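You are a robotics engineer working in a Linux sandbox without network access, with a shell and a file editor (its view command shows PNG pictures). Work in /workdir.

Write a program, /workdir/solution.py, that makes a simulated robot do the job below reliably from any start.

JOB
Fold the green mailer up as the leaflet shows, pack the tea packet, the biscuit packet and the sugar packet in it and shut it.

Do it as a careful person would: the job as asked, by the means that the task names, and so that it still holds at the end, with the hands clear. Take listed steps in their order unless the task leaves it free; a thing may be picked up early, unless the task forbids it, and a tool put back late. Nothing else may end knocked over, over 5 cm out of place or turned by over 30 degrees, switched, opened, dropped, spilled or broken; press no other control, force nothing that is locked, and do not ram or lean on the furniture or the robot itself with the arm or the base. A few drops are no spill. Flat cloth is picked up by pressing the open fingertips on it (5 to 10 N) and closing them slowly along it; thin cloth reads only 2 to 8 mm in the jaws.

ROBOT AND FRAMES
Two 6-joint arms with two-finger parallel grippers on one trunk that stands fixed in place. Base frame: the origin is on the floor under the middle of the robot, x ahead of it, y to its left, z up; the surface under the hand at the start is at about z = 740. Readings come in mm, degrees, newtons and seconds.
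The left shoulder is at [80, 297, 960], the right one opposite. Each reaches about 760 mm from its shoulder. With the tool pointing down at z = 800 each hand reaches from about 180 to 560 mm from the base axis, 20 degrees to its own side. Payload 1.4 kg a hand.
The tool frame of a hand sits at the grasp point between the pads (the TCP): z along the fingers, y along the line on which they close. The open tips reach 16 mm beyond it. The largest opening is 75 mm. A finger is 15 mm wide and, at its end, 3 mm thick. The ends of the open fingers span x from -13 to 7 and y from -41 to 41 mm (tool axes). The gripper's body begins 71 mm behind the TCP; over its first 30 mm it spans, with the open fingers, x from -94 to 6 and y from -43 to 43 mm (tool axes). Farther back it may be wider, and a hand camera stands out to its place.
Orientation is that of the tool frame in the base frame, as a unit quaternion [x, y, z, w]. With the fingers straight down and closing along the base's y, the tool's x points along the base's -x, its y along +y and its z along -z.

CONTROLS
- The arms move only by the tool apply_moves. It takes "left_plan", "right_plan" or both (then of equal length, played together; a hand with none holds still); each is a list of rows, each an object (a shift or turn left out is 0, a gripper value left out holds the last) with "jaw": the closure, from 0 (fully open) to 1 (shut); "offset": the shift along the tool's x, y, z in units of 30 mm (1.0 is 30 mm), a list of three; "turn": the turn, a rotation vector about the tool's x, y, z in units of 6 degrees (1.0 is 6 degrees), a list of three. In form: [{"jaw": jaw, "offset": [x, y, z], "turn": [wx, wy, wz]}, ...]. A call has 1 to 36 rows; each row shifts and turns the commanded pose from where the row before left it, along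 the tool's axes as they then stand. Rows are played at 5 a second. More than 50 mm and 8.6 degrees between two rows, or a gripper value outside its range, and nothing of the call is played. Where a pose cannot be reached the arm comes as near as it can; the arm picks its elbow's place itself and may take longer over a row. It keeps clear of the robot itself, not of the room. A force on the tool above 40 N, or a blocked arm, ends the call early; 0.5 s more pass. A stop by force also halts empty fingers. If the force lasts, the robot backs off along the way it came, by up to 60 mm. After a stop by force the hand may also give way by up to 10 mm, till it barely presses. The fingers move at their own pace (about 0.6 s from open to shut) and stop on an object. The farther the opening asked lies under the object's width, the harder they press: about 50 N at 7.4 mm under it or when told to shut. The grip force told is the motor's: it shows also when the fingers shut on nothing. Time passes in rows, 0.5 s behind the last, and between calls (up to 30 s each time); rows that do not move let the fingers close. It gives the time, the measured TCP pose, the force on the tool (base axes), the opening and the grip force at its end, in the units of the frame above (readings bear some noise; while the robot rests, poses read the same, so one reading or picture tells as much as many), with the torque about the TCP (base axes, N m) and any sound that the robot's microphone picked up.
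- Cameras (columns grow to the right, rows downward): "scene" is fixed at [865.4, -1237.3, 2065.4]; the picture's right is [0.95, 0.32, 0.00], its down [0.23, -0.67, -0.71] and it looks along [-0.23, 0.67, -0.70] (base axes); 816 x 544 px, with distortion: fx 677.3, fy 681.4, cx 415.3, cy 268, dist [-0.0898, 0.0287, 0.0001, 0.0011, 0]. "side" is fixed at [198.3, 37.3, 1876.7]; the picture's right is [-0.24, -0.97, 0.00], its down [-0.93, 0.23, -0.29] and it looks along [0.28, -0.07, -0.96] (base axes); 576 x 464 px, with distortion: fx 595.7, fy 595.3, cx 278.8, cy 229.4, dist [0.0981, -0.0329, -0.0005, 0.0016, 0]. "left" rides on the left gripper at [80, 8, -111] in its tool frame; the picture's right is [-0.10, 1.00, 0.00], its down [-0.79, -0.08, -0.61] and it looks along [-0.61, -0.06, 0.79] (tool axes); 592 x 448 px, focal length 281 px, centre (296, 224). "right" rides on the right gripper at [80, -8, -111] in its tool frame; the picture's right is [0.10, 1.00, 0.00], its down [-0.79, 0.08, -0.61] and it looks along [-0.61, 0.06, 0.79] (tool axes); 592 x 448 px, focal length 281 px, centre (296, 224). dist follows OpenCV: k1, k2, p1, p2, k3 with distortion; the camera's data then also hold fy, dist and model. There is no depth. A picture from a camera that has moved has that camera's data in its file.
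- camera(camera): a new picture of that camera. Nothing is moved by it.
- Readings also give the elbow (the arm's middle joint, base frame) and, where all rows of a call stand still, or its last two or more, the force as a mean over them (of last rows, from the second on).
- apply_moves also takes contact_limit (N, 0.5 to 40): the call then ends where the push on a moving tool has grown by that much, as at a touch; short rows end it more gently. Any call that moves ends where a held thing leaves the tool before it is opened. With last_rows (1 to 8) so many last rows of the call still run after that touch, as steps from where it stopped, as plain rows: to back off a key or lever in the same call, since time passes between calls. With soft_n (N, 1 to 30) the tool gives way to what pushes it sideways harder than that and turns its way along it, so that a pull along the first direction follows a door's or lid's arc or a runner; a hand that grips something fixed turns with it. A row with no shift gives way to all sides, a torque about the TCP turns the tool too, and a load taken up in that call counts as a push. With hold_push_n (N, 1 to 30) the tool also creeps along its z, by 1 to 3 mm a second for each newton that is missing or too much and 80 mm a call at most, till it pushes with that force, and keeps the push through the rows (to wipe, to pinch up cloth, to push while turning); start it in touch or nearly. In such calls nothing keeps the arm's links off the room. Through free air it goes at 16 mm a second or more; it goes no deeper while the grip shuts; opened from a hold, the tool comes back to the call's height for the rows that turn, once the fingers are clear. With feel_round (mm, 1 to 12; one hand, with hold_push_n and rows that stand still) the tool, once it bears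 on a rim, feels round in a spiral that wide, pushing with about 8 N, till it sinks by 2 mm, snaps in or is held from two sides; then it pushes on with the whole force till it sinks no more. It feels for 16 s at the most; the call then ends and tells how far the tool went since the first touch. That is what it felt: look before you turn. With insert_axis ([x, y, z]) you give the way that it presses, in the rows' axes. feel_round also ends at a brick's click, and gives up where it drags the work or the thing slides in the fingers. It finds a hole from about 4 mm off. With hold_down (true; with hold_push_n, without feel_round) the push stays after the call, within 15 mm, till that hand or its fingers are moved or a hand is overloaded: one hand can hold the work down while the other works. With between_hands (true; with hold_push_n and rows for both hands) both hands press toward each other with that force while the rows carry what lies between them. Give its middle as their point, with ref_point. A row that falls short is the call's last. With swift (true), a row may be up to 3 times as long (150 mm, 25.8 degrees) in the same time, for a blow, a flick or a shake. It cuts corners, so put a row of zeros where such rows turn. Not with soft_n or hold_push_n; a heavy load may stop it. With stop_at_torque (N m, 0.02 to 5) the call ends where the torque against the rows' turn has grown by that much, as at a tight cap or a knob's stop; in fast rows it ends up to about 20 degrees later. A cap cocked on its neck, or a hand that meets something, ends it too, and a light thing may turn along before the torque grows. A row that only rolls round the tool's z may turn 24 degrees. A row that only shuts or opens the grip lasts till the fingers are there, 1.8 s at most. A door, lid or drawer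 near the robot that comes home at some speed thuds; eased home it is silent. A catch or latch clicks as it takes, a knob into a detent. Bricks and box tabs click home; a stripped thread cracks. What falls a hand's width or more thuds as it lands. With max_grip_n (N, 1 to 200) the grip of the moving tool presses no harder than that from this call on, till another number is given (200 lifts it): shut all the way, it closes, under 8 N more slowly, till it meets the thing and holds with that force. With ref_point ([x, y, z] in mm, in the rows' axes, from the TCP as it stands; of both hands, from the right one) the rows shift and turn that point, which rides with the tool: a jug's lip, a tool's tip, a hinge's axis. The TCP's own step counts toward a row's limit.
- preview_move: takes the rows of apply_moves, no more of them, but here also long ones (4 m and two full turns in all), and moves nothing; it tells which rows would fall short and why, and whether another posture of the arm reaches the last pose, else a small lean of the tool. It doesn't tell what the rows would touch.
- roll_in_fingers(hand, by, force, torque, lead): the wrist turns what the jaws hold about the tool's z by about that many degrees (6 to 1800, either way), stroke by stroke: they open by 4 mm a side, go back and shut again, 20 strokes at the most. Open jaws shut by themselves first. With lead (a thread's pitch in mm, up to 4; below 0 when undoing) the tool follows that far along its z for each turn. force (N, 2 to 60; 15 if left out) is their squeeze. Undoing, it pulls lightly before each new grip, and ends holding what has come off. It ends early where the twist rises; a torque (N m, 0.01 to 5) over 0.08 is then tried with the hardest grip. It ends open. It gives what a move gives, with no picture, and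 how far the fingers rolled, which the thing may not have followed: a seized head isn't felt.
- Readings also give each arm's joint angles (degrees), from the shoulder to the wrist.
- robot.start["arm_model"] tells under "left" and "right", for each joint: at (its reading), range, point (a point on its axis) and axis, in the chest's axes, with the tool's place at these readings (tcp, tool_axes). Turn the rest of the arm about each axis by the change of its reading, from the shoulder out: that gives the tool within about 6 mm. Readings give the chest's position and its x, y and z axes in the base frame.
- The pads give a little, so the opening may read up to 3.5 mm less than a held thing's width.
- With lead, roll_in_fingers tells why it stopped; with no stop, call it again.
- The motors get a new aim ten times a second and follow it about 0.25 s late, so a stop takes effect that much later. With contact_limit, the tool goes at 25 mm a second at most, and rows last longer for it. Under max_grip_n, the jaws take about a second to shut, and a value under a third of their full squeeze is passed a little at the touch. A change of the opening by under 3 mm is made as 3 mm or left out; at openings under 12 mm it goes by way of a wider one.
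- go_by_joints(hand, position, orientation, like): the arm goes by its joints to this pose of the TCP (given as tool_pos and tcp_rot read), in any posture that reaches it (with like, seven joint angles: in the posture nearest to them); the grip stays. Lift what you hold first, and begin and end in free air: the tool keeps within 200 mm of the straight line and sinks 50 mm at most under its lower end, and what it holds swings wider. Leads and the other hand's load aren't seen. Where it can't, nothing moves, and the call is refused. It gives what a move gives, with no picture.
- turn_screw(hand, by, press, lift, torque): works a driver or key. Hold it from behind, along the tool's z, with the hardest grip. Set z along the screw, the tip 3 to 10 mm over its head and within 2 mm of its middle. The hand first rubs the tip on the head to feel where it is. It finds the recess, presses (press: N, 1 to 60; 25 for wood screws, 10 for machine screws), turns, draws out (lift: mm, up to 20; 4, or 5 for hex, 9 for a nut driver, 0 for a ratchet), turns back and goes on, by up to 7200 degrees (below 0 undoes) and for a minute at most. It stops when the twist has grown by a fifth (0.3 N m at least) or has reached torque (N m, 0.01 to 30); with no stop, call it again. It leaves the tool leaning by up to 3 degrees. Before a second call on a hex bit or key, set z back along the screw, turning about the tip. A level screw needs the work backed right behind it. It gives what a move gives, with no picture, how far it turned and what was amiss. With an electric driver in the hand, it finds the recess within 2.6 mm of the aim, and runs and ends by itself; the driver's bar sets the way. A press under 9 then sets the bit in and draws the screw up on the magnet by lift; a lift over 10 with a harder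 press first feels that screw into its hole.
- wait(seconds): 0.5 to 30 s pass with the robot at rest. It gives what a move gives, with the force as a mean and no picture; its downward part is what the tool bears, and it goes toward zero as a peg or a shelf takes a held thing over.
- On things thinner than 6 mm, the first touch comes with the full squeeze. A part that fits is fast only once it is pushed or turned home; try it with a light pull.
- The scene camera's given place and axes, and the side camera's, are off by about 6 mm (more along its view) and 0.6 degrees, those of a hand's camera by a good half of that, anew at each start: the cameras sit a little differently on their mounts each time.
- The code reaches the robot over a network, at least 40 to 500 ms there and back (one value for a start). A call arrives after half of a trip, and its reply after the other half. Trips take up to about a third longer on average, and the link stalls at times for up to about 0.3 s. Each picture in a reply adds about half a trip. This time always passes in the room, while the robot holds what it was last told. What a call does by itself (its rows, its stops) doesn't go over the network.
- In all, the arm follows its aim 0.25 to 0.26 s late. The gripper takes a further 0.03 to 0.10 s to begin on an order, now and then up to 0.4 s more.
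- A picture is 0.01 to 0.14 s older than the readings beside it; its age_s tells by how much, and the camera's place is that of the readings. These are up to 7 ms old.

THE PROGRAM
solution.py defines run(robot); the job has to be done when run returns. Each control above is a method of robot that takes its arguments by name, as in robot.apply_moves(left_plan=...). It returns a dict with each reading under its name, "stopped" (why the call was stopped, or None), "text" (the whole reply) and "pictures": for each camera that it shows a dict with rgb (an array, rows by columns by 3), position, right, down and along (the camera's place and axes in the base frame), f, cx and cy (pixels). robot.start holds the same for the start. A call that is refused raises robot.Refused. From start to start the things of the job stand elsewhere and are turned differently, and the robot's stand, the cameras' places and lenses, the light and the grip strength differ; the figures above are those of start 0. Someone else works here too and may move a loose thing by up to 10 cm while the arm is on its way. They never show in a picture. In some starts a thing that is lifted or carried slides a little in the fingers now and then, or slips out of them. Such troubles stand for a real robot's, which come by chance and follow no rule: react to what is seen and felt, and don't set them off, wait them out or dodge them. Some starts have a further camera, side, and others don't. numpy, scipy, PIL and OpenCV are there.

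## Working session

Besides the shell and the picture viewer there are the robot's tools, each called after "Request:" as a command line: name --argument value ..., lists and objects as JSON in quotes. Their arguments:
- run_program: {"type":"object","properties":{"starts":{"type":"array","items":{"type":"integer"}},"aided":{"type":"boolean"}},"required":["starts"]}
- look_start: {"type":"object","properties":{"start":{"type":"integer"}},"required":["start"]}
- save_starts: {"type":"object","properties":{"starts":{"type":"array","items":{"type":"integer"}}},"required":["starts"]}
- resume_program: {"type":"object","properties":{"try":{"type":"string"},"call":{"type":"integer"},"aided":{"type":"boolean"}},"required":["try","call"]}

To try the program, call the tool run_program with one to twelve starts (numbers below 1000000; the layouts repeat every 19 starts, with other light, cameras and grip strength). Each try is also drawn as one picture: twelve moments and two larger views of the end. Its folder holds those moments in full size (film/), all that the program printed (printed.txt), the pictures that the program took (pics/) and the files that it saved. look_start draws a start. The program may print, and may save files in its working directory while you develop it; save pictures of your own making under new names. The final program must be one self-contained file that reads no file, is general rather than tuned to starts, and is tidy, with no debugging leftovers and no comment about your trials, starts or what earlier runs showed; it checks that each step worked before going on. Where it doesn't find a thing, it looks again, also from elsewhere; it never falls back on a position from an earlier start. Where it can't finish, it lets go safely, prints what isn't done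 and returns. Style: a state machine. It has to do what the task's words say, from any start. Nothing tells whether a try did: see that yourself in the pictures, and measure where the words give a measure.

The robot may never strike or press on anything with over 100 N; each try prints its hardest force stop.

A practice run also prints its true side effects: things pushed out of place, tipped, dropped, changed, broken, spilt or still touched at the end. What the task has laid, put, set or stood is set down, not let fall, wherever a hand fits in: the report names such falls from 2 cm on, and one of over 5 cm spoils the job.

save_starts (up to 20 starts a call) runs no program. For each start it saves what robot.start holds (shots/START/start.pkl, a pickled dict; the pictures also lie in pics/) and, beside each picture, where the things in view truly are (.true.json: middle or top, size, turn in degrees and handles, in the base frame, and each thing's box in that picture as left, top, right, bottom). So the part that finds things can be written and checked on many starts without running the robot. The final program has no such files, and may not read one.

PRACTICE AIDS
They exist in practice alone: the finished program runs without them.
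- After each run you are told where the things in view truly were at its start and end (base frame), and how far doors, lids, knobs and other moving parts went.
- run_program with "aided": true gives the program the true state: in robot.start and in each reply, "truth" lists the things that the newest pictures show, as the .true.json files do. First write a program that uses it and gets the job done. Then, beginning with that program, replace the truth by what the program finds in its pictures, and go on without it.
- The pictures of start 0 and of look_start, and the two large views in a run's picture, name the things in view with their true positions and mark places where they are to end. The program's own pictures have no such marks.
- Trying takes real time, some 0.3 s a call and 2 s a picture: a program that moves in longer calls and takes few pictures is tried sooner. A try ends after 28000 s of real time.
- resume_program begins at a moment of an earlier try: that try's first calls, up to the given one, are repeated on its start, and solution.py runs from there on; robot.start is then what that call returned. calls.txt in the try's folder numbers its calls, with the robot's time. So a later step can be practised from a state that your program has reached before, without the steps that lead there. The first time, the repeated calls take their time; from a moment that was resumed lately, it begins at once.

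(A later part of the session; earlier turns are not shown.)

```bash
cd /workdir; cat src/e_folding.py
```

```text
# ---------------------------------------------------------------- folding

def on(panel, xyz, angles):
    """A point of a panel and the panel's axes, in the mailer's frame."""
    frame = fold(angles)[panel]
    return frame.to_room(xyz), frame.axes


def against(box, hand, panel, xy, angles, attitude, force, opening=0, finger=0, gap=0):
    """The aim at which the fingers push on a panel's outer face."""
    point, axes = on(panel, (*xy, 0), angles)
    inward = axes[:, 2]
    point = point - inward * (clearance(attitude, opening, finger, inward) + gap)
    return box.aim(hand, point, attitude, opening, force * inward, finger)


def in_room(box, hand, *attitude):
    """An attitude that is given for a mailer standing square to the robot, in this mailer's frame."""
    return rz(SIDE[hand] * (box.yaw + 90)) @ tool(*attitude)


def press(job, hand, xy, attitude, force, above=40, nearer=0):
    """Holds the card down with the shut fingertips, which come from above and from nearer to the front."""
    def at(height, push=0, nearer=0):
        return job.box.aim(hand, (xy[0], xy[1] - nearer, CARD + clearance(attitude) + height), attitude, 0, -push * UP)

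    job.fly({hand: at(above, 0, nearer)})
    job.go(hand, [at(20, 0, nearer)] * (above > 40) + [at(6), at(-2)], step=15)
    job.go(hand, at(0, force))


def touched(job, hand, finger=0):
    """Where a fingertip is, in the mailer's frame."""
    arm = job.arm[hand]
    return job.box.tip_of(hand, arm.here(*arm.goal[3:]), finger)


def drag_blank(job, middle, turn, force=7):
    """Slides and turns the flat blank under the fingertips of both hands."""
    start = job.box.to_room([0, 40, 0])

    def at(hand, share, z, push=0):
        spin = turn * (share - 0.5)
        return Frame(start + (middle - start) * share, ROOM.axes).aim(
            hand, (105 * cs(spin), -105 * SIDE[hand] * sn(spin), z + 2), (30, -50, -45), 0, -push * UP)

    def stroke(hand):
        aims = [at(hand, share, CARD, force) for share in np.linspace(0, 1, 9)]
        return aims[:1] + [b._replace(force=b.force + 0.6 * force * (b.p - a.p) / max(norm(b.p - a.p), 1.2))
                           for a, b in zip(aims, aims[1:])]

    job.fly({hand: at(hand, 0, 60) for hand in HANDS})
    job.move({hand: [at(hand, 0, 10), at(hand, 0, 1)] for hand in HANDS}, step=12)
    job.move({hand: stroke(hand) for hand in HANDS}, step=12, hold=1)
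    for hand in HANDS:
        job.settle(hand, 5, 40)
    job.tracker.box = Frame(middle - rz(job.box.yaw + turn) @ [0, 40, 0], rz(job.box.yaw + turn))


def pry_ear(job, radius=54, push=12):
    """Lifts the right front ear by pushing on its cut edge, so that a finger can get under the blank."""
    box, attitude, opening, y = job.box, leaning(10, 4), 40, -92
    holder, z = in_room(box, L, 25, -14, -20), clearance(attitude, opening, -1)

    def at(x, z, force=NONE):
        return box.aim(R, (x, y, z), attitude, opening, force, -1)

    job.fly({L: box.aim(L, (55, y, 60), holder), R: at(156, 60)})
    press(job, L, (55, y), holder, 22)
    job.go(R, [at(156, z + height) for height in (12, 8, 4, 0)] + [at(156, z, -3 * UP)], step=15)
    z, hold = touched(job, R, -1)[2], job.goal(L)
    job.go(R, at(144, z, (-2, 0, -3)), step=5)
    job.move({R: at(144, z, (-push, 0, -3)), L: hold._replace(force=hold.force + box.axes @ [0.4 * push, 0, 0])})
    crease, angle, lift = touched(job, R, -1)[0] - radius, 0, 1.0
    for _ in range(10):
        turn = ry(-angle - 12)
        job.go(R, at(crease + radius * turn[0, 0], z + radius * turn[2, 0], turn @ [-push, 0, lift]), step=5)
        tip = touched(job, R, -1)
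        reached = np.degrees(np.arctan2(tip[2] - z, tip[0] - crease))
        angle, lift = max(angle, reached), lift + 0.8 * (reached < angle + 6)
        if angle > 55:
            break
    job.move({R: [raised(job.goal(R), 0), at(crease + radius + 5, radius + 20)], L: hold})


def break_front_crease(job):
    """Takes the raised ear between the fingers, lifts the front wall by it, and bends the ear straight again."""
    box, fork = job.box, (62, -75, -90)

    def under(x, y, z, force=NONE):
        return box.aim(R, (x, y, z), fork, 60, force, -1)

    def at(angle, opening=0, force=0, ear=0):
        point, axes = on('right front ear', (121, -100, 1.5), {'front': angle, 'right front ear': ear})
        return box.aim(R, point, axes @ rx(28) @ tool(*fork), opening, force * axes[:, 2])

    z = clearance(fork, 60, -1)
    job.fly({R: under(140, -142, 60)})
    press(job, L, (15, 0), (25, -10, 10), 19)
    job.go(R, under(140, -140, z + 10), step=35)
    job.go(R, [under(140, -139, z + 5), under(140, -138, z), under(140, -138, z - 2, -2 * UP)])
    z = touched(job, R, -1)[2] + 2
    job.go(R, [under(140, -138, z), under(132, -108, z), under(123, -108, z + 1)], step=6)
    job.go(R, at(28, 20), step=5)
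    if job.grip(R, 0) < 1:
        raise Halt('the fingers missed the ear')
    job.go(R, [at(36, 0, 4), at(48, 0, 4), at(62, 0, 4.5), at(74, 0, 5, -8), at(74, 0, 5, -28)], step=6, turn=4, hold=8)
    job.go(R, [at(66, 0, 3), at(45), at(30)], step=6, turn=4)
    job.grip(R, 26)
    job.go(R, drawn_back(job.goal(R), 55))


def break_back_crease(job, x=55):
    """Swings the floor up about the back crease while the back wall is held down, then sets the floor down again."""
    box, front, fork = job.box, job.angle('front'), (62, -75, -90)

    def on_wall(angle, y, depth=0, bend=0):
        point, axes = on('front', (x, y, depth), {'front': front + bend})
        return rx(-angle) @ (point - [0, 59, 1.5]) + [0, 59, 1.5], rx(-angle) @ axes[:, 2]

    def lift(angle, force, y=-95, attitude=fork, opening=62):
        point, inward = on_wall(angle, y, 0, 2 * force)
        return box.aim(R, point - inward * clearance(attitude, opening, -1, inward), attitude, opening, force * inward, -1)

    def straddle(angle, opening):
        attitude = np.clip(105 - angle - front, 25, 62), *fork[1:]
        point = on_wall(angle, -98, 1.5)[0]
        return box.aim(R, (*point[:2], max(point[2], clearance(attitude, opening) + 8)), attitude, opening)

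    outside = lift(0, 0)._replace(p=lift(0, 0).p + box.axes @ [0, -60, -2])
    job.fly({R: raised(outside, 50)})
    press(job, L, (30, 104), (50, 45, -60), 15)
    job.go(R, outside)
    job.settle(R, 3)
    job.go(R, raised(lift(0, 0), -2), step=12)
    job.go(R, [lift(5, 1), lift(15, 2), lift(25, 2.5)] + [lift(angle, 2.7) for angle in (40, 55, 70, 85, 100, 110, 117)],
           step=14)
    job.wait(8)
    job.go(R, [lift(105, 1), lift(90, 0), lift(76, 0), lift(72, 0, -88, (25, *fork[1:]), 72)], step=15)
    job.go(R, [straddle(70, 72), straddle(62, 34)], step=12, hold=2)
    job.go(L, [raised(job.goal(L), 0), box.aim(L, (120, 130, 50), (50, 40, -60)),
               box.aim(L, (230, 130, 100), (45, 20, -70))])
    job.go(R, [straddle(angle, 30) for angle in (50, 38, 26, 14, 3)], step=12)
    job.go(R, drawn_back(straddle(3, 30), 60))


def bend_back_wall(job):
    """Bends the back wall far over the floor, so that it springs back to about upright."""
    box, holder, start = job.box, (52, -60, -90), job.angle('back') - 8
    pusher = in_room(box, L, 58, 1, -138)

    def at(angle, force, x=55):
        attitude = in_room(box, L, np.interp(angle, (90, 150), (58, 48)), 1, -138)
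        aim = against(box, L, 'lid', (x, 143), {'back': angle, 'lid': min(0, (142 - angle) * 1.8)}, attitude, 0)
        return aim._replace(force=box.axes @ rx(angle)[:, 2] * force)

    job.fly({R: box.aim(R, (20, -70, 70), holder), L: box.aim(L, (195, 150, 80), in_room(box, L, 55, -8, -125))})
    press(job, R, (0, -31), holder, 13, above=25)
    job.go(L, [box.aim(L, (130, 142, 66), pusher), at(start - 3, 0, 75), at(start, 0)], step=15)
    for angles in ((55, 70, 85, 100, 115), (130, 140), (150, 158), (164, 170)):
        job.go(L, [at(angle, np.interp(angle, (45, 130, 142, 170), (0, 5.5, 6, 10))) for angle in angles if angle > start],
               step=10)
    job.wait(15)
    job.go(L, [at(*way) for way in ((155, 6), (140, 3.5), (120, 1.5), (100, 0), (80, 0))], step=15)
    job.go(L, [box.aim(L, (175, 115, 95), pusher), box.aim(L, (225, 50, 110), (35, 0, -60))])


def bend_front_wall(job):
    """Bends the front wall far over the floor, so that it springs back to about upright."""
    box, attitude, holder, start = job.box, (55, -75, -90), (35, -12, 0), job.angle('front') - 6

    def at(angle, force=None, y=-119):
        if force is None:
            force = min((angle - start) / 10, np.interp(angle, (62, 90, 120, 146, 152), (4.5, 5.6, 7.6, 7.8, 8.8)))
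        return against(box, R, 'front', (15, y), {'front': angle}, attitude, force)

    outside = against(box, R, 'front', (30, -150), {'front': min(start, 28)}, attitude, 0)
    job.fly({R: raised(outside, 70)})
    press(job, L, (15, 24), holder, 14, nearer=22)
    job.go(R, [outside, at(start, 0)], step=15)
    for angles in ((32, 45, 60, 75, 90), (105, 120), (132, 146), (152,)):
        job.sweep(R, [[at(angle) for angle in angles if angle > start]])
        if job.miss(R)[2] < -20:
            raise Halt('the fingertips slid down the front wall')
    job.wait(25)
    job.sweep(R, [[at(*way) for way in ((130, 3), (110, 1), (90, 0), (72, 0))]], step=15)
    job.go(L, [raised(job.goal(L), 0)] + [box.aim(L, place, holder) for place in ((15, 0, 25), (30, -5, 70))])


def on_front_wall(job, hand, x, height, tilt):
    """Gives a function for aims at which the fingers straddle the front wall."""
    def at(box=job.box, opening=0, lift=0, down=0, angle=job.angle('front')):
        point = on('front', (x, -59 - height, 1.5), {'front': angle})[0]
        return box.aim(hand, point + lift * UP, tool(tilt, 0, 0), opening, -down * UP)

    return at


def take_wall(job, hand, at, force, opening=40):
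    """Straddles a wall from above and grips it."""
    job.fly({hand: at(opening=opening, lift=75)})
    job.settle(hand, 3)
    job.go(hand, at(opening=opening), step=15, hold=1)
    if job.miss(hand)[2] > 12 or job.grip(hand, 0, max_grip_n=force) < 1:
        raise Halt('the fingers missed the wall')


def let_go(job, hand, opening=34):
    """Takes the force off, opens the fingers and draws them back till they are above the walls."""
    job.go(hand, raised(job.goal(hand), 0))
    job.grip(hand, opening)
    goal = job.goal(hand)
    job.go(hand, drawn_back(goal, (fingertip(goal)[2] - TABLE - 95) / goal.R[2, 2]), step=30)


def slide_box(job, place):
    """Slides the mailer by its front wall."""
    box, at = job.box, on_front_wall(job, R, 35, 47, 0)
    job.make_room(R)
    take_wall(job, R, at, 20, 44)
    turn = wrap(place.yaw - box.yaw)
    job.go(R, [at(Frame(box.origin + (place.origin - box.origin) * share, rz(turn * share) @ box.axes))
               for share in np.linspace(0, 1, 7)[1:]], step=10, turn=4, hold=2)
    job.tracker.box = place
    let_go(job, R, 30)


EAR_ATTITUDES = {'front': np.array([(0, 45, -45, -120), (30, 45, -30, -120), (60, 45, -15, -120)]),
                 'back': np.array([(0, 48, -12, -85), (30, 50, -12, -90), (60, 55, -15, -90), (90, 60, -30, -90),
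                                   (120, 65, -30, -90)])}


def look_up(table, key):
    return np.array([np.interp(key, table[:, 0], column) for column in table.T[1:]])


def bend_ear(job, hand, wall, start):
    """Bends an ear well past square with the shut fingertips, while the other hand holds the floor down."""
    box, table = job.box, EAR_ATTITUDES[wall]
    along, top = (-1, 135) if wall == 'front' else (1, 157)

    def at(angle, force, gap=0, x=131):
        angles = {wall: np.interp(angle, (10, 75), (job.angle(wall), 93)), f'right {wall} ear': angle}
        aim = against(box, hand, f'right {wall} ear', (x, 81 * along), angles, look_up(table, angle), force, gap=gap)
        return aim._replace(force=aim.force - force * np.interp(angle, (70, 130), (0, 0.9)) * UP)

    outside = at(min(start, 40), 0, 10, 165)
    job.fly({hand: outside})
    job.settle(hand, 3)
    job.go(hand, at(min(start, 40), 0, 10))
    job.settle(hand)
    job.sweep(hand, [[at(angle, 0.3 + angle / 42) for angle in angles if angle >= min(start, 40)]
                     for angles in ((0, 15, 30, 45), (60, 75, 90), (105, 120, top))], step=10)
    job.wait(5)
    job.sweep(hand, [[at(120, 1.5), at(105, 0.5), at(85, 0), at(65, 0), at(65, 0, 20)]], step=15)
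    job.go(hand, box.aim(hand, (165, 25 * along, 95), look_up(table, 70)), step=30)
    job.tracker.angles[f'{hand} {wall} ear'] = 84


# Outer wall's angle, bend of rim and inner wall together, hand's tilt, opening, push, and distance from the rim.
SIDE_WAY = np.array([(20, 8, 55, 0, 1, 45), (28, 12, 55, 30, 1.2, 45), (38, 15, 55, 64, 1.2, 45),
                     (52, 18, 52, 64, 1.2, 45), (66, 22, 45, 64, 1.5, 45), (80, 28, 38, 64, 2, 45),
                     (90, 40, 30, 64, 3.2, 45), (90, 52, 25, 64, 3, 45), (90, 68, 20, 64, 3, 38),
                     (90, 85, 16, 64, 3, 32), (90, 105, 14, 64, 3, 35), (90, 120, 10, 64, 3, 40),
                     (90, 135, 5, 64, 3, 47), (90, 150, 0, 56, 3, 52)])


def side_angles(hand, outer, bend, rim_share=0.5):
    return {f'{hand} outer': outer, f'{hand} rim': bend * rim_share, f'{hand} inner': bend * (1 - rim_share)}


def side_aim(box, hand, outer, bend, tilt, opening, push, distance, gap=0):
    """The aim at which the upper finger pushes the inner wall up, over and down into the box."""
    aim = against(box, hand, 'right inner', (173 + distance, 6), side_angles(R, outer, bend),
                  leaning(tilt, np.interp(outer, (20, 60), (18, 34))), push, opening, 1, gap)
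    if bend <= 60:
        return aim._replace(force=aim.force - 0.4 * push * UP)
    force = -np.interp(bend, (60, 105, 135, 178), (2.5, 2, 3, 4)), 0, -np.interp(bend, (60, 90, 135, 178), (2, 4, 4.5, 3))
    return aim._replace(force=box.aim(hand, NONE, (0, 0, 0), force=force).force)


def hold_for_side(job, holder):
    """Grips the front wall. Gives the function for the holder's aims."""
    at = on_front_wall(job, holder, 43, 42, 36)
    take_wall(job, holder, at, 40, 44)
    return at


def raise_side(job, hand):
    """Tips the mailer, gets the fingers under the flat side wall and bends that up against the ears."""
    box, holder, attitude = job.box, OTHER[hand], leaning(55, 18)
    job.fly({hand: box.aim(hand, (285, 6, 90), attitude)})
    hold = hold_for_side(job, holder)

    def tipped(share):
        flip = -SIDE[holder]
        turn, corner = rx(-5 * share) @ ry(10 * flip * share), np.array([93 * flip, 59, 0])
        return hold(Frame(box.to_room(corner - turn @ corner), box.axes @ turn), angle=89)

    job.go(holder, [tipped(0), tipped(0.5), tipped(1)], step=10, turn=3)
    job.go(hand, [box.aim(hand, (x, 6, z), attitude) for x, z in ((280, 28), (255, 25), (212, 25))], step=15)
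    job.go(holder, [tipped(0.5), tipped(0), hold(down=16, angle=89)], step=10, turn=3)
    rising = [side_aim(box, hand, *way) for way in SIDE_WAY[:6]]
    job.sweep(hand, [rising[:3], rising[3:]], step=7)
    job.sweep(hand, [[side_aim(box, hand, 90, 28, 34, 64, 2.5, 45)]])
    job.wait(5)
    job.sweep(hand, [[raised(aim, 0) for aim in rising[:1:-1]] + [side_aim(box, hand, 38, 15, 55, 64, 0, 90, 10)]])
    let_go(job, holder, 36)


def right_back_wall(job, hand, force=10):
    """Brings the back wall upright by pressing on the ears and drawing them together. The hand stays there."""
    box = job.box

    def at(y, z, force=NONE):
        return box.aim(hand, (72, y, z), (60, -5, -8), 60, force)

    job.fly({hand: at(2, 100)})
    job.go(hand, at(8, 86), step=12)
    job.settle(hand)
    job.go(hand, [at(8, 70), at(8, 70, -force * UP)], step=8)
    job.go(hand, at(-5, 68, (0, -2, -force)), step=3, hold=2)
    job.go(hand, job.goal(hand)._replace(w=48), hold=2)


def roll_side(job, hand):
    """Rolls the inner wall over the ears and down into the box, till the fingers are astride the side wall."""
    box, holder, outer = job.box, OTHER[hand], job.angle(f'{hand} outer')

    def behind(angle, tilt, opening, push, gap=0):
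        return against(box, hand, 'right outer', (143, 6), {'right outer': angle}, leaning(tilt, 34), push, opening, -1, gap)

    job.fly({hand: side_aim(box, hand, 38, 15, 55, 64, 0, 110, -30)})
    job.go(holder, hold_for_side(job, holder)(down=16, angle=89))
    if job.angle(f'{hand} rim') + job.angle(f'{hand} inner') < 70:
        ways = SIDE_WAY[2:][SIDE_WAY[2:, 0] >= min(outer - 12, 80)]
        aims = [side_aim(box, hand, *way) for way in ways]
        job.go(hand, [side_aim(box, hand, 38, 15, 55, 64, 0, 90, 15), side_aim(box, hand, *ways[0, :4], 0, 45, 15)], step=20)
        job.sweep(hand, [aims[:-8], aims[-8:-6]], step=7)
        job.sweep(hand, [aims[-6:-4], aims[-4:-2], aims[-2:]], step=7, share=0.5)
    else:
        start = behind(min(outer, 48), 55, 75, 0, 6)
        job.go(hand, [drawn_back(start, 50), start], step=15)
        job.sweep(hand, [[behind(70, 50, 75, 1.5), behind(90, 38, 70, 3)],
                         [behind(90, 18, 62, 3), behind(90, 0, 58, 3)]], step=7)
    job.go(hand, raised(astride(job, hand, 52, 0), 5), step=4, hold=2)
    if job.miss(hand)[2] > 20:
        raise Halt('the fingers did not get astride the side wall')


def astride(job, hand, opening, force):
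    """The aim at which the outer finger lies on a side wall and the palm presses on its rim."""
    x = min(95 - opening / 2, 90.5)
    aim = job.box.aim(hand, (x, 11, 21), leaning(0, 34), opening, force * np.array([-0.06, 0, -1]))
    return aim._replace(contact=np.array([6, SIDE[hand] * (88 - x), -57]))


def seat_side(job, hand):
    """Bends the rim square under the palm, then holds the wall together and presses on it till its tabs click."""
    job.go(hand, [astride(job, hand, opening, 21) for opening in (52, 52, 47, 42, 37, 32, 30)], hold=2)
    job.go(hand, raised(astride(job, hand, 30, 0), 2))
    for opening, force in ((10.5, 24), (10, 30), (8, 30), (8, 35)):
        job.go(hand, raised(astride(job, hand, opening, 0), 2), hold=4)
        job.go(hand, astride(job, hand, opening, force), hold=2)
        job.go(hand, astride(job, hand, 14, force), hold=2)
        if job.clicks >= 2 and force >= 30:
            break


def lock_side(job, hand, first):
    """Rolls a side wall up and seats it. Tells whether its tabs were heard to click."""
    holder, job.clicks = OTHER[hand], 0
    roll_side(job, hand)
    if first:
        let_go(job, holder, 36)
        right_back_wall(job, holder)
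    seat_side(job, hand)
    let_go(job, hand, 34 if job.clicks else 75)
    let_go(job, holder, 60 if first else 36)
    return job.clicks > 0


# The wing's angle, the hand's tilt, the opening and the push.
WING_WAY = ((0, 58, 0, 0.5), (10, 58, 0, 2), (24, 58, 0, 3.6), (42, 60, 0, 3.4), (60, 62, 0, 3.1), (77, 64, 40, 3),
            (93, 66, 68, 2.9), (108, 68, 68, 2.9), (124, 70, 62, 2.6), (138, 70, 48, 2))


def bend_wing(job, hand, top=162):
    """Pushes a wing round, then pinches it against the lid, so that it springs back to just past square."""
    box, holder, lid, back = job.box, OTHER[hand], job.angle('lid'), job.angle('back')

    def at(angle, tilt, opening, push, gap=0, x=None):
        angles = {'back': np.interp(angle, (0, 10), (back, 90.5)), 'right wing': angle,
                  'lid': lid + np.interp(angle, (0, 24, 45, 60, 95, 140), (0, 12, 12, 10, 5, 2))}
        xy = x or np.interp(angle, (24, 60, 85, 140), (134, 127, 122, 126)), np.interp(angle, (24, 60), (189, 196))
        return against(box, hand, 'right wing', xy, angles, (tilt, 0, 0), push, opening, 1, gap)

    def pinch(x, angle):
        gap = (82 - x) * sn(angle) / -cs(angle)
        return box.aim(hand, on('lid', (x, 196, 1.5 + gap / 2), {'back': 90, 'lid': lid + 3})[0], (70, 0, 0), 3 + gap)

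    job.fly({hand: box.aim(hand, (200, 70, 170), (50, 0, 0))})
    hold = on_front_wall(job, holder, 40, 50, 38)
    take_wall(job, holder, hold, 50, 32)
    job.go(holder, hold(down=14))
    job.go(hand, [at(0, 58, 0, 0, 14, 175), at(0, 58, 0, 0, 14)])
    job.settle(hand, 3)
    job.sweep(hand, [[at(*way) for way in WING_WAY[i:j]] for i, j in ((0, 3), (3, 4), (4, 5), (5, 7), (7, 10))], step=9)
    job.go(hand, [pinch(44, 142), pinch(41, 150), pinch(40, top)], step=3, hold=3)
    job.wait(3)
    job.go(hand, [pinch(41, 148), at(135, 70, 52, 0.8), at(120, 70, 66, 0.3), at(100, 68, 68, 0), at(85, 66, 68, 0),
                  at(85, 66, 68, 0, 50)], step=12)
    let_go(job, holder, 32)


def bend_tuck(job, start, top=94):
    """Grips the tuck from the side and turns it about its crease."""
    box, lid, back, tilt = job.box, job.angle('lid'), job.angle('back'), 60

    def at(angle, lid, opening=0, distance=38, out=0, push=0, shear=0):
        angles = {'back': back, 'lid': lid, 'tuck': angle}
        point = on('tuck', (50 + out * sn(tilt), 246.5 + distance + out * cs(tilt), 1.5), angles)[0]
        return box.aim(R, point, rx(max(5, back + lid + angle - 90)) @ tool(tilt, 0, 0), opening,
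                       rx(back + lid) @ [0, -push, -shear])

    job.make_room(R)
    job.fly({R: at(start, lid, 50, 20, 55)})
    job.settle(R, 3)
    job.go(R, at(start, lid, 50), step=15, hold=1)
    job.go(R, at(start, lid + 4, 20))
    if job.grip(R, 0, max_grip_n=40) < 1:
        raise Halt('the fingers missed the tuck')
    job.go(R, [at(angle, np.interp(angle, (0, 24, 50, 94), (lid + 5, 10, 4, -9)), push=5,
                  shear=np.interp(angle, (0, 24, 88), (0, 0.5, 0.8)))
               for angle in (3, 9, 16, 24, 36, 48, 60, 72, 83, top) if angle > start], step=10, turn=4)
    job.wait(20)
    job.go(R, [at(*angles, push=2) for angles in ((80, -5), (66, -3), (54, -2))])
    job.grip(R, 30)
    job.go(R, at(54, -2, 30, out=60), step=20)


def shut_lid(job, tuck, lid, x=10):
    """Folds the tuck in with one finger, lowers the lid with the other till the tuck has entered, and presses it shut."""
    box, back = job.box, 90.5

    def on_tuck(lid, angle, lean, opening, force, gap=0):
        attitude = rx(lean) @ tool(np.interp(angle, (55, 100), (54, 45)), 0, 0)
        aim = against(box, R, 'tuck', (x, 292.5), {'back': back, 'lid': lid, 'tuck': angle}, attitude, 0, opening, 1, gap)
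        return aim._replace(force=-force * UP)

    def on_lid(lid, opening=None, lean=None, push=None):
        angles = {'back': back, 'lid': lid, 'tuck': 111}
        point, axes = on('lid', (x, 214.5, 0), angles)
        span = point - on('tuck', (x, 292.5, 0), angles)[0]
        attitude = (rx(lean or np.degrees(np.arctan2(span[2], span[1]))) @ tool(np.interp(lid, (8, 40), (45, 38)), 0, 0))
        opening = opening or norm(span) + 2
        force = axes @ [0, -np.interp(lid, (25, 45, 65), (4.5, 2.5, 1)), np.interp(lid, (8, 22, 35), (0.5, 2, 1.3))]
        return box.aim(R, point - axes[:, 2] * clearance(attitude, opening, -1, axes[:, 2]), attitude, opening,
                       force if push is None else -push * UP, -1)

    job.make_room(R)
    above = on_tuck(lid, tuck, 8, 72, 0, 20)
    job.fly({R: above._replace(p=above.p + box.axes @ [110, 0, 0])})
    job.go(R, above, step=30, max_grip_n=10)
    job.settle(R, 3)
    job.go(R, on_tuck(lid, tuck, 8, 72, 0))
    job.go(R, [on_tuck(lid + 5, tuck + 4, 6, 72, 1), on_tuck(lid + 10, tuck + 12, 3, 72, 2)], step=6)
    job.go(R, [on_tuck(lid + 12, 76, 0, 72, 2.6), on_tuck(lid + 10, 88, -4, 66, 3)], step=6)
    job.go(R, on_tuck(lid + 8, 100, -8, 57, 3.2), step=6)
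    job.go(R, on_lid(lid + 8), step=5, hold=2)
    for angles in ((16, 24), (32, 40), (48, 56), (65,)):
        job.go(R, [on_lid(max(angle, lid + 8)) for angle in angles], step=7, turn=4)
    job.go(R, [on_lid(67, 50, 32, 1.5), on_lid(70, 60, 15, 2)], step=6)
    job.go(R, [on_lid(angle, 70, 12, push) for angle, push in ((76, 2), (83, 3), (90, 4), (90, 10))], step=6)
    job.wait(30)
    job.rise(R, 150)
```

```bash
cd /workdir; cat src/f_machine.py; cat dev/lg.sh; cat dev/har.py | head -150
```

```text
# ---------------------------------------------------------------- the states
# Each state checks what the last look showed, does one step if that is still needed, and names the next state.

TURNING_POINT = np.array([440, 60, TABLE])
PRYING_PLACE, BUILDING_PLACE = on_table(415, 50, -47), on_table(410, 10, -90)


def survey(job):
    job.attempt('find the flat mailer', 3)
    views = [view for pose in SURVEY for view in job.views_from(pose)]
    for hand in HANDS:
        job.tracker.sight_fingertips([view for view in views if view.hand == hand])
    if not (job.tracker.find(views) and job.calibrate(views)):
        return survey
    note_packets(job, views, PACKETS)
    return clear_table


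def clear_table(job):
    """Parks the packets beside the working area, the outermost first."""
    lost = [name for name in PACKETS if name not in job.packets]
    if lost:
        seek_packets(job, lost)
    astray = [name for name, packet in job.packets.items() if not parked(name, packet)]
    if not astray:
        job.expect()
        return place_blank
    name = max(astray, key=lambda name: abs(job.packets[name].centre[1]))
    job.attempt(f'put the {name} packet aside', 6)
    park(job, name)
    return clear_table


def place_blank(job):
    """Brings the blank to where the hands can best get under its front, turning it clear of the leaflet."""
    middle, turn = job.box.to_room([0, 40, 0]), wrap(PRYING_PLACE.yaw - job.box.yaw)
    target = PRYING_PLACE.to_room([0, 40, 0])
    if norm(target - middle) < 10 + 2 * job.tries.get('move the blank into place', 0) and abs(turn) < 6:
        return calibrate
    job.attempt('move the blank into place', 12)
    job.expect()
    if abs(turn) > 60:
        target = TURNING_POINT
    if norm(target - middle) > 80:
        target, turn = middle + (target - middle) * min(1, 150 / norm(target - middle)), 0
    drag_blank(job, target, np.clip(turn, -60, 60))
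    return place_blank


def calibrate(job):
    job.attempt('measure the arms against the blank', 3)
    if job.calibrate([view for pose in CALIBRATION for view in job.views_from(pose)]):
        return back_wall
    job.expect()
    return place_blank


def front_is_ajar(job):
    """Whether a finger fits under the front wall. If not, lifts that by its ear, or first pries the ear up."""
    if job.angle('front') > 15:
        return True
    if job.angle('right front ear') > 17:
        job.attempt('break the front crease', 4)
        job.expect({'front': 28, 'right front ear': 12}, either('front', 0, 70), either('right front ear', -20, 70))
        break_front_crease(job)
    else:
        job.attempt('lift a corner of the blank', 6)
        job.expect({'right front ear': 30}, either('right front ear', 0, 80))
        pry_ear(job)
    return False


def back_wall(job):
    back = job.angle('back')
    if back > 80:
        return front_wall
    if back > 35:
        job.attempt('stand the back wall up', 3)
        job.expect({'back': 86}, either('back', 30, 110), either('lid', -30, 30), either('front', 0, 60))
        bend_back_wall(job)
    elif front_is_ajar(job):
        job.attempt('break the back crease', 3)
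        job.expect({'back': 58}, either('back', 0, 90), either('front', 0, 70))
        break_back_crease(job)
    return back_wall


def front_wall(job):
    if job.angle('front') > 80:
        return square_up
    if front_is_ajar(job):
        job.attempt('stand the front wall up', 3)
        job.expect({'front': 87, 'left front ear': -20, 'right front ear': -20}, either('front', 10, 110),
                   *[either(f'{hand} front ear', -48, 20) for hand in HANDS])
        bend_front_wall(job)
    return front_wall


def out_of_place(job, shift, turn):
    """Whether the mailer stands too far from its building place; if so, slides it there."""
    if norm(job.box.origin - BUILDING_PLACE.origin) < shift and abs(wrap(job.box.yaw - BUILDING_PLACE.yaw)) < turn:
        return False
    job.attempt('slide the mailer into place', 8)
    job.expect(None, either('back', 60, 100), either('front', 60, 100))
    slide_box(job, BUILDING_PLACE)
    return True


def square_up(job):
    return square_up if out_of_place(job, 10, 5) else ears


def loose_ears(job, hand):
    """The ears that stand out over a flat side wall and would jam it, each with its angle."""
    least = 79 - 4 * max(0, job.tries.get(f'fold the {hand} ears in', 0) - 1)
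    angles = {wall: job.angle(f'{hand} {wall} ear') for wall in ('front', 'back')}
    return {wall: angle for wall, angle in angles.items() if angle < least and job.angle(f'{hand} outer') < 28}


def ears(job):
    for hand in (R, L):
        todo = loose_ears(job, hand)
        if todo and not out_of_place(job, 20, 8):
            job.attempt(f'fold the {hand} ears in', 5)
            job.expect({f'{hand} {wall} ear': 84 for wall in todo}, either('back', 60, 100), either('front', 60, 100),
                       *[either(f'{hand} {wall} ear', -40, 130) for wall in ('front', 'back')])
            job.fly({hand: job.box.aim(hand, (170, -80, 130), EAR_ATTITUDES['front'][0, 1:])})
            press(job, OTHER[hand], (20, 20), rx(17) @ tool(20, 0, 0), 20, above=90)
            for wall, start in todo.items():
                bend_ear(job, hand, wall, start)
        if todo:
            return ears
    return side_walls


def side_choices(hand):
    bends = [(10, 0.5), (40, 0.8), (70, 0.8), (100, 0.8), (100, 0.5), (140, 0.6), (180, 0.5)]
    return [side_angles(hand, outer, *bend) for outer in range(0, 97, 6) for bend in bends if outer > 30 or bend[0] < 50]


def side_walls(job):
    for hand in (L, R):
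        if hand in job.locked:
            continue
        if loose_ears(job, hand):
            return ears
        if out_of_place(job, 20, 8):
            return side_walls
        first, outer = not job.locked, job.angle(f'{hand} outer')
        if outer < 28:
            job.attempt(f'raise the {hand} side wall', 3)
            job.expect(side_angles(hand, 50, 12), side_choices(hand), either('back', 60, 100))
            raise_side(job, hand)
        elif first and job.angle('back') < 84 and job.tries.get('right the back wall', 0) < 2:
            job.attempt('right the back wall', 2)
            job.expect(None, either('back', 60, 100))
            right_back_wall(job, OTHER[hand])
            job.rise(OTHER[hand], 95)
        else:
            job.attempt(f'lock the {hand} side wall', 3)
            job.expect(side_angles(hand, 50, 110, 0.4), side_choices(hand), either('back', 60, 100))
            if lock_side(job, hand, first):
                job.locked.append(hand)
                job.tracker.fix({**side_angles(hand, 89.7, 180), f'{hand} front ear': 89.5, f'{hand} back ear': 89.5})
                job.expect({'front': 89, 'back': 89},
                           *[either(f'{OTHER[hand]} {wall} ear', 50, 100) for wall in ('front', 'back') if first])
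        return side_walls
    return fill_box


def fill_box(job):
    for name in PACKETS:
        if name not in job.packed and name not in job.packets and lies_inside(job, name):
            job.packed.append(name)
        if name in job.packed:
            continue
        job.attempt(f'pack the {name} packet', 6)
        if name not in job.packets:
            seek_packets(job, [name])
        ways = grasps(name, job.packets[name])
        if ways:
            pack(job, name, ways[0])
        else:
            park(job, name)
        return fill_box
    job.expect()
    return wings


def wings(job):
    for hand in (R, L):
        if job.angle(f'{hand} wing') > 88:
            continue
        if not out_of_place(job, 14, 6):
            job.attempt(f'fold the {hand} wing in', 3)
            job.expect({f'{hand} wing': 95}, either('lid', -24, 30), either(f'{hand} wing', -10, 130))
            bend_wing(job, hand)
        return wings
    return tuck


def tuck(job):
    start = job.angle('tuck')
    if start > 42:
        return lid
    if not out_of_place(job, 14, 6):
        job.attempt('fold the tuck', 3)
        job.expect({'tuck': 52}, either('lid', -24, 30), either('tuck', 0, 110))
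        bend_tuck(job, start)
    return tuck


def lid(job):
    if job.angle('lid') + job.angle('back') > 175:
        return None
    job.attempt('shut the lid', 3)
    start = job.angle('tuck'), job.angle('lid') + job.angle('back') - 90.5
    job.expect({'lid': 90, 'tuck': 88, 'back': 90}, [{'lid': a, 'tuck': b} for a in range(-4, 97, 5) for b in (55, 70, 88)])
    shut_lid(job, *start)
    return lid


def back_off(job):
    """Takes the force off, sets a held packet down, opens the fingers and draws both hands out along them."""
    job.regain(HANDS)
    for hand in HANDS:
        goal = job.goal(hand)
        if goal.w == 0 and job.arm[hand].w > 30:
            with suppress(Halt):
                job.go(hand, raised(goal, TABLE + 5 - fingertip(goal)[2]), step=8, again=0, contact_limit=10)
    job.move({hand: job.goal(hand)._replace(w=75 * (job.arm[hand].w > 1)) for hand in HANDS}, hold=3)
    job.move({hand: drawn_back(job.goal(hand), 70) for hand in HANDS})


def advance(job, state):
    """Runs one state and the look that it asks for. Gives the next state."""
    try:
        if job.choices is not None:
            job.look()
        return state(job)
    except (Halt, job.robot.Refused) as reason:
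        print(f'{state.__name__}: {reason}')
        job.attempt('go on without stops', 12)
        back_off(job)
        return state


def run(robot):
    job, state = Job(robot), survey
    try:
        while state:
            state = advance(job, state)
    except (GiveUp, Halt, robot.Refused) as reason:
        with suppress(Halt, robot.Refused):
            back_off(job)
        undone = ['folding the mailer up'] * (len(job.locked) < len(HANDS))
        undone += [f'packing the {name} packet' for name in PACKETS if name not in job.packed]
        print(f'Stopped: {reason}. Not done: {", ".join(undone + ["shutting the mailer"])}.')
#!/bin/bash
# lg.sh [run] [first line] [last line]
d=$(ls -d /workdir/runs/${1:-}* | tail -1); sed -n "${2:-1},${3:-200}p" $d/log.txt | grep -v "${X:-views_from\|press:.*F.[-0-9]* [-0-9]* [-]*[0-9]\] w0 | $}" | sed -e 's/<[a-z_]*:[0-9]*//' -e 's/^ *//' | cut -c1-${W:-190}
import sys,re,glob,pickle,inspect,copy,time,traceback,numpy as np
sys.path.insert(0,'/workdir/dev')
import prog as P
from prog import *
np.set_printoptions(precision=1,suppress=True,linewidth=220)
NAMES={'front wall':'front','back wall':'back','lid':'lid','front ear':'front ear','back ear':'back ear','outer wall':'outer','inner wall':'inner','wall top':'rim','lid wing':'wing'}
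def short(n): return ''.join(w[0] for w in n.split()[:-1]).upper()+n.split()[-1][:4]
class Proxy:
    def __init__(s,robot):
        s.robot=robot; s.start=robot.start; s.Refused=robot.Refused; s.n=0; s.ang={}; s.when={}; s.box=None; s.pk={}; s.shown={}; s.t=0; s.last=robot.start; s.take(robot.start)
    def take(s,r):
        s.t=r.get('t',s.t)
        for t in r.get('truth') or []:
            if t['name']=='green mailer': s.box=(*t['centre'],t['yaw'],t['tilt'])
            elif t['name'].endswith('packet') and 'centre' in t: s.pk[t['name'].split()[0]]=(*t['centre'],t['yaw'],t['tilt'])
            elif 'now' in t:
                w=t['name'].split()[2:]; side=w[0]+' ' if w[0] in HANDS else ''; n=side+NAMES.get(' '.join(w[1:] if side else w),'tuck')
                s.ang[n]=t['now']; s.when[n]=s.n
    def __getattr__(s,name):
        def call(**k):
            s.n+=1; r=getattr(s.robot,name)(**k); s.take(r)
            if name!='camera':
                s.last=r
                extra=[l for l in r['text'].split('\n') if l.strip() and not re.match(r'(stops so far|t:|left_|right_|chest|left joints|right joints|truth)',l)]
                if extra: print(f'    ! {s.n}',' | '.join(extra)[:220])
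            return r
        return call
    def changes(s):
        out=[]
        for k,v in s.ang.items():
            if abs(v-s.shown.get(k,0))>1.2: out.append(f'{short(k)}={v:.0f}'); s.shown[k]=v
        for k,v in [('box',s.box)]+list(s.pk.items()):
            if v and np.abs(wrap(np.array(v)-s.shown.get(k,0))).max()>1.5: out.append(f'{k}({",".join(f"{x:.0f}" for x in v)})'); s.shown[k]=np.array(v)
        return ' '.join(out)
def where():
    f=[f for f in inspect.stack(0)[2:8] if f.filename.endswith('prog.py') and f.function not in('go','advance','move','sweep','fly')]
    return '<'.join(f'{x.function}:{x.lineno}' for x in f[:2])
def draw(job,v):
    im=np.ascontiguousarray(v.picture['rgb']).copy()
    if not v.hand:
        c=v.project(job.box.to_room([0,30,30])).astype(int); c=np.clip(c,[148,112],[668,432])
        return cv2.resize(im[c[1]-112:c[1]+112,c[0]-148:c[0]+148],None,fx=2,fy=2,interpolation=cv2.INTER_CUBIC)
    a=job.arm[v.hand]; ch=true_chain(v.hand,v.q,a.errors,a.goal.force); pl,ax=mount(v.hand)
    v.eye=ch.p+ch.R@(pl+a.errors[LENS_SHIFT]); v.axes=ch.R@turned(a.errors[LENS_TURN])@ax
    e=Shape(job.box,{**job.tracker.angles,**job.robot.ang}).edges(v)
    for p in e.pixel: cv2.circle(im,tuple(np.round(p).astype(int).tolist()),1,(255,0,0),-1)
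    for sd in (1,-1):
        for x in (-4.5,6.5): cv2.circle(im,tuple(np.round(v.project(ch.p+ch.R@[x,sd*a.w/2,16])).astype(int).tolist()),1,(0,255,255),-1)
    return im
class HJob(Job):
    cheat=False; film=(); cams=('scene',)
    def move(s,ways,*a,**k):
        try: super().move(ways,*a,**k)
        finally: s.log(ways)
    def log(s,hands,tag=''):
        r=s.robot; w=where(); txt=''
        for h in hands:
            a=s.arm[h]; fl=[-SIDE[h],1,1]; bx=s.box if s.tracker.box else ROOM
            txt+=f' {h[0]} at{np.round(bx.tip_of(h,a.here(*a.goal[3:]))).astype(int)} e{np.round(s.miss(h)@bx.axes*fl).astype(int)} F{np.round(np.array(r.last[h+"_force"])@bx.axes*fl).astype(int)} w{a.w:.1f} g{r.last[h+"_grasp_force"]:.0f}'
        print(f'   {r.n} {w}{tag}',re.sub(r'\[ +','[',re.sub(' +',' ',txt)),'|',r.changes())
        if any(f in w for f in s.film):
            ims=[]
            for cam in s.cams:
                v=Job.view(s,cam); im=draw(s,v); cv2.putText(im,f'{r.n} {w[:40]}',(5,20),0,.6,(255,255,0),2); cv2.imwrite(f'f{r.n:04d}_{cam}.jpg',im[...,::-1])
    def wait(s,t):
        super().wait(t); c=s.robot.changes()
        if c or t>1: print(f'   {s.robot.n} wait {t} w{s.arm[L].w:.1f},{s.arm[R].w:.1f} |',c)
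    def view(s,cam):
        v=super().view(cam); r=s.robot
        pickle.dump(dict(pic=v.picture,cam=cam,w=s.arm[cam].w if cam in HANDS else 0,ang=dict(r.ang),box=r.box,pk=dict(r.pk),errors=s.tracker.errors,goal=s.goal(cam) if cam in HANDS else 0,where=where()),open(f'v{r.n:04d}.pkl','wb')); v.n=r.n
        return v
    def look(s,*a,**k):
        r=s.robot; s.tracker.angles.update(s.expected); prior=copy.deepcopy(s.tracker); choices=s.choices; t0=time.process_time(); n0=r.n
        try: return super().look(*a,**k)
        finally:
            pickle.dump(dict(prior=prior,choices=choices,post=s.tracker,first=n0,last=r.n,ang=dict(r.ang),when=dict(r.when),box=r.box),open(f'look{r.n:04d}.pkl','wb'))
            s.compare(f'LOOK {time.process_time()-t0:.1f}s')
            if s.cheat: s.tracker.angles.update({k:v for k,v in r.ang.items() if r.when[k]>=r.n-1})
    def compare(s,tag):
        r=s.robot; t=s.tracker
        if not r.box: return print(' ',tag,r.n,f'conf {t.confirmed:.2f}',s.box.origin[:2],round(s.box.yaw),' '.join(f'{short(k)}={v:.0f}' for k,v in t.angles.items() if abs(v)>6))
        print(' ',tag,r.n,f'conf {t.confirmed:.2f} box',r.box,'err',s.box.origin[:2]-r.box[:2],f'{wrap(s.box.yaw-r.box[3]):.1f} |',
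              ' '.join(f'{short(k)}{"" if r.when.get(k,-9)>=r.n-1 else "?"}={r.ang.get(k,0):.0f}'+(f'({v-r.ang.get(k,0):+.0f})' if abs(v-r.ang.get(k,0))>2.5 else '') for k,v in t.angles.items() if abs(v)>6 or abs(r.ang.get(k,0))>6))
    def calibrate(s,views):
        ok=super().calibrate(views); s.compare("CAL"); print("   errors",s.tracker.errors[0],s.tracker.errors[1]); return ok
_note=P.note_packets
def note(job,views,names):
    _note(job,views,names); pk=job.robot.pk
    print('   packets',' '.join(n+(f'{job.packets[n].centre[:2]}'+(f' err{job.packets[n].centre[:2]-pk[n][:2]} {wrap(job.packets[n].yaw-pk[n][3],180):.0f}' if n in pk else '') if n in job.packets else ' LOST') for n in names))
P.note_packets=note
def run(robot,stop=None,resume=None,cheat=False,film=(),steps=999,first=None,prep=None,cams=('scene',)):
    sys.stdout=open('log.txt','w',buffering=1); r=Proxy(robot); job=HJob(r); state=survey; job.cheat=cheat; job.film=film; job.cams=cams
    if resume:
        d=pickle.load(open(glob.glob(f'/workdir/runs/{resume[0]}*/s{resume[1]:04d}.pkl')[0],'rb'))
        job.__dict__.update(d['job']); r.__dict__.update(d['proxy']); state=getattr(P,first or d['state'])
    if prep: prep(job)
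    try:
        while state and steps:
            if job.choices is not None and (state.__name__==stop or steps==1 and 0): job.look()
            pickle.dump(dict(job={k:v for k,v in job.__dict__.items() if k not in('robot','cheat','film','cams')},state=state.__name__,proxy={k:r.__dict__[k] for k in('n','ang','when','box','pk','shown')}),open(f's{r.n:04d}.pkl','wb'))
            print(f'STATE {state.__name__} call {r.n} t {r.t:.0f} clock {time.strftime("%H:%M:%S")}')
            if state.__name__==stop: break
            state=advance(job,state); steps-=1
        if not steps and job.choices is not None: job.look()
    except (GiveUp,Halt,robot.Refused) as e: print('GIVEUP',state.__name__,repr(e))
    except Exception: traceback.print_exc(file=sys.stdout)
    print('END',r.n,f't {r.t:.0f}',time.strftime("%H:%M:%S"),job.tries)
def old(j):
    if not hasattr(j,'locked'): j.locked=[]
    if not hasattr(j.tracker,'fixed'): j.tracker.fixed=set()
def failonce(j):
    old(j); seat=P.seat_side; n=[0]
    def fake(job,hand):
        n[0]+=1
        if n[0]>2: return seat(job,hand)
        if n[0]==1:
            job.go(hand, [astride(job, hand, opening, 20) for opening in (52, 52, 47, 42, 37, 32)], hold=2)
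            job.go(hand, raised(astride(job, hand, 32, 0), 2))
            job.go(hand, raised(astride(job, hand, 16, 0), 2), hold=4)
    P.seat_side=fake
```

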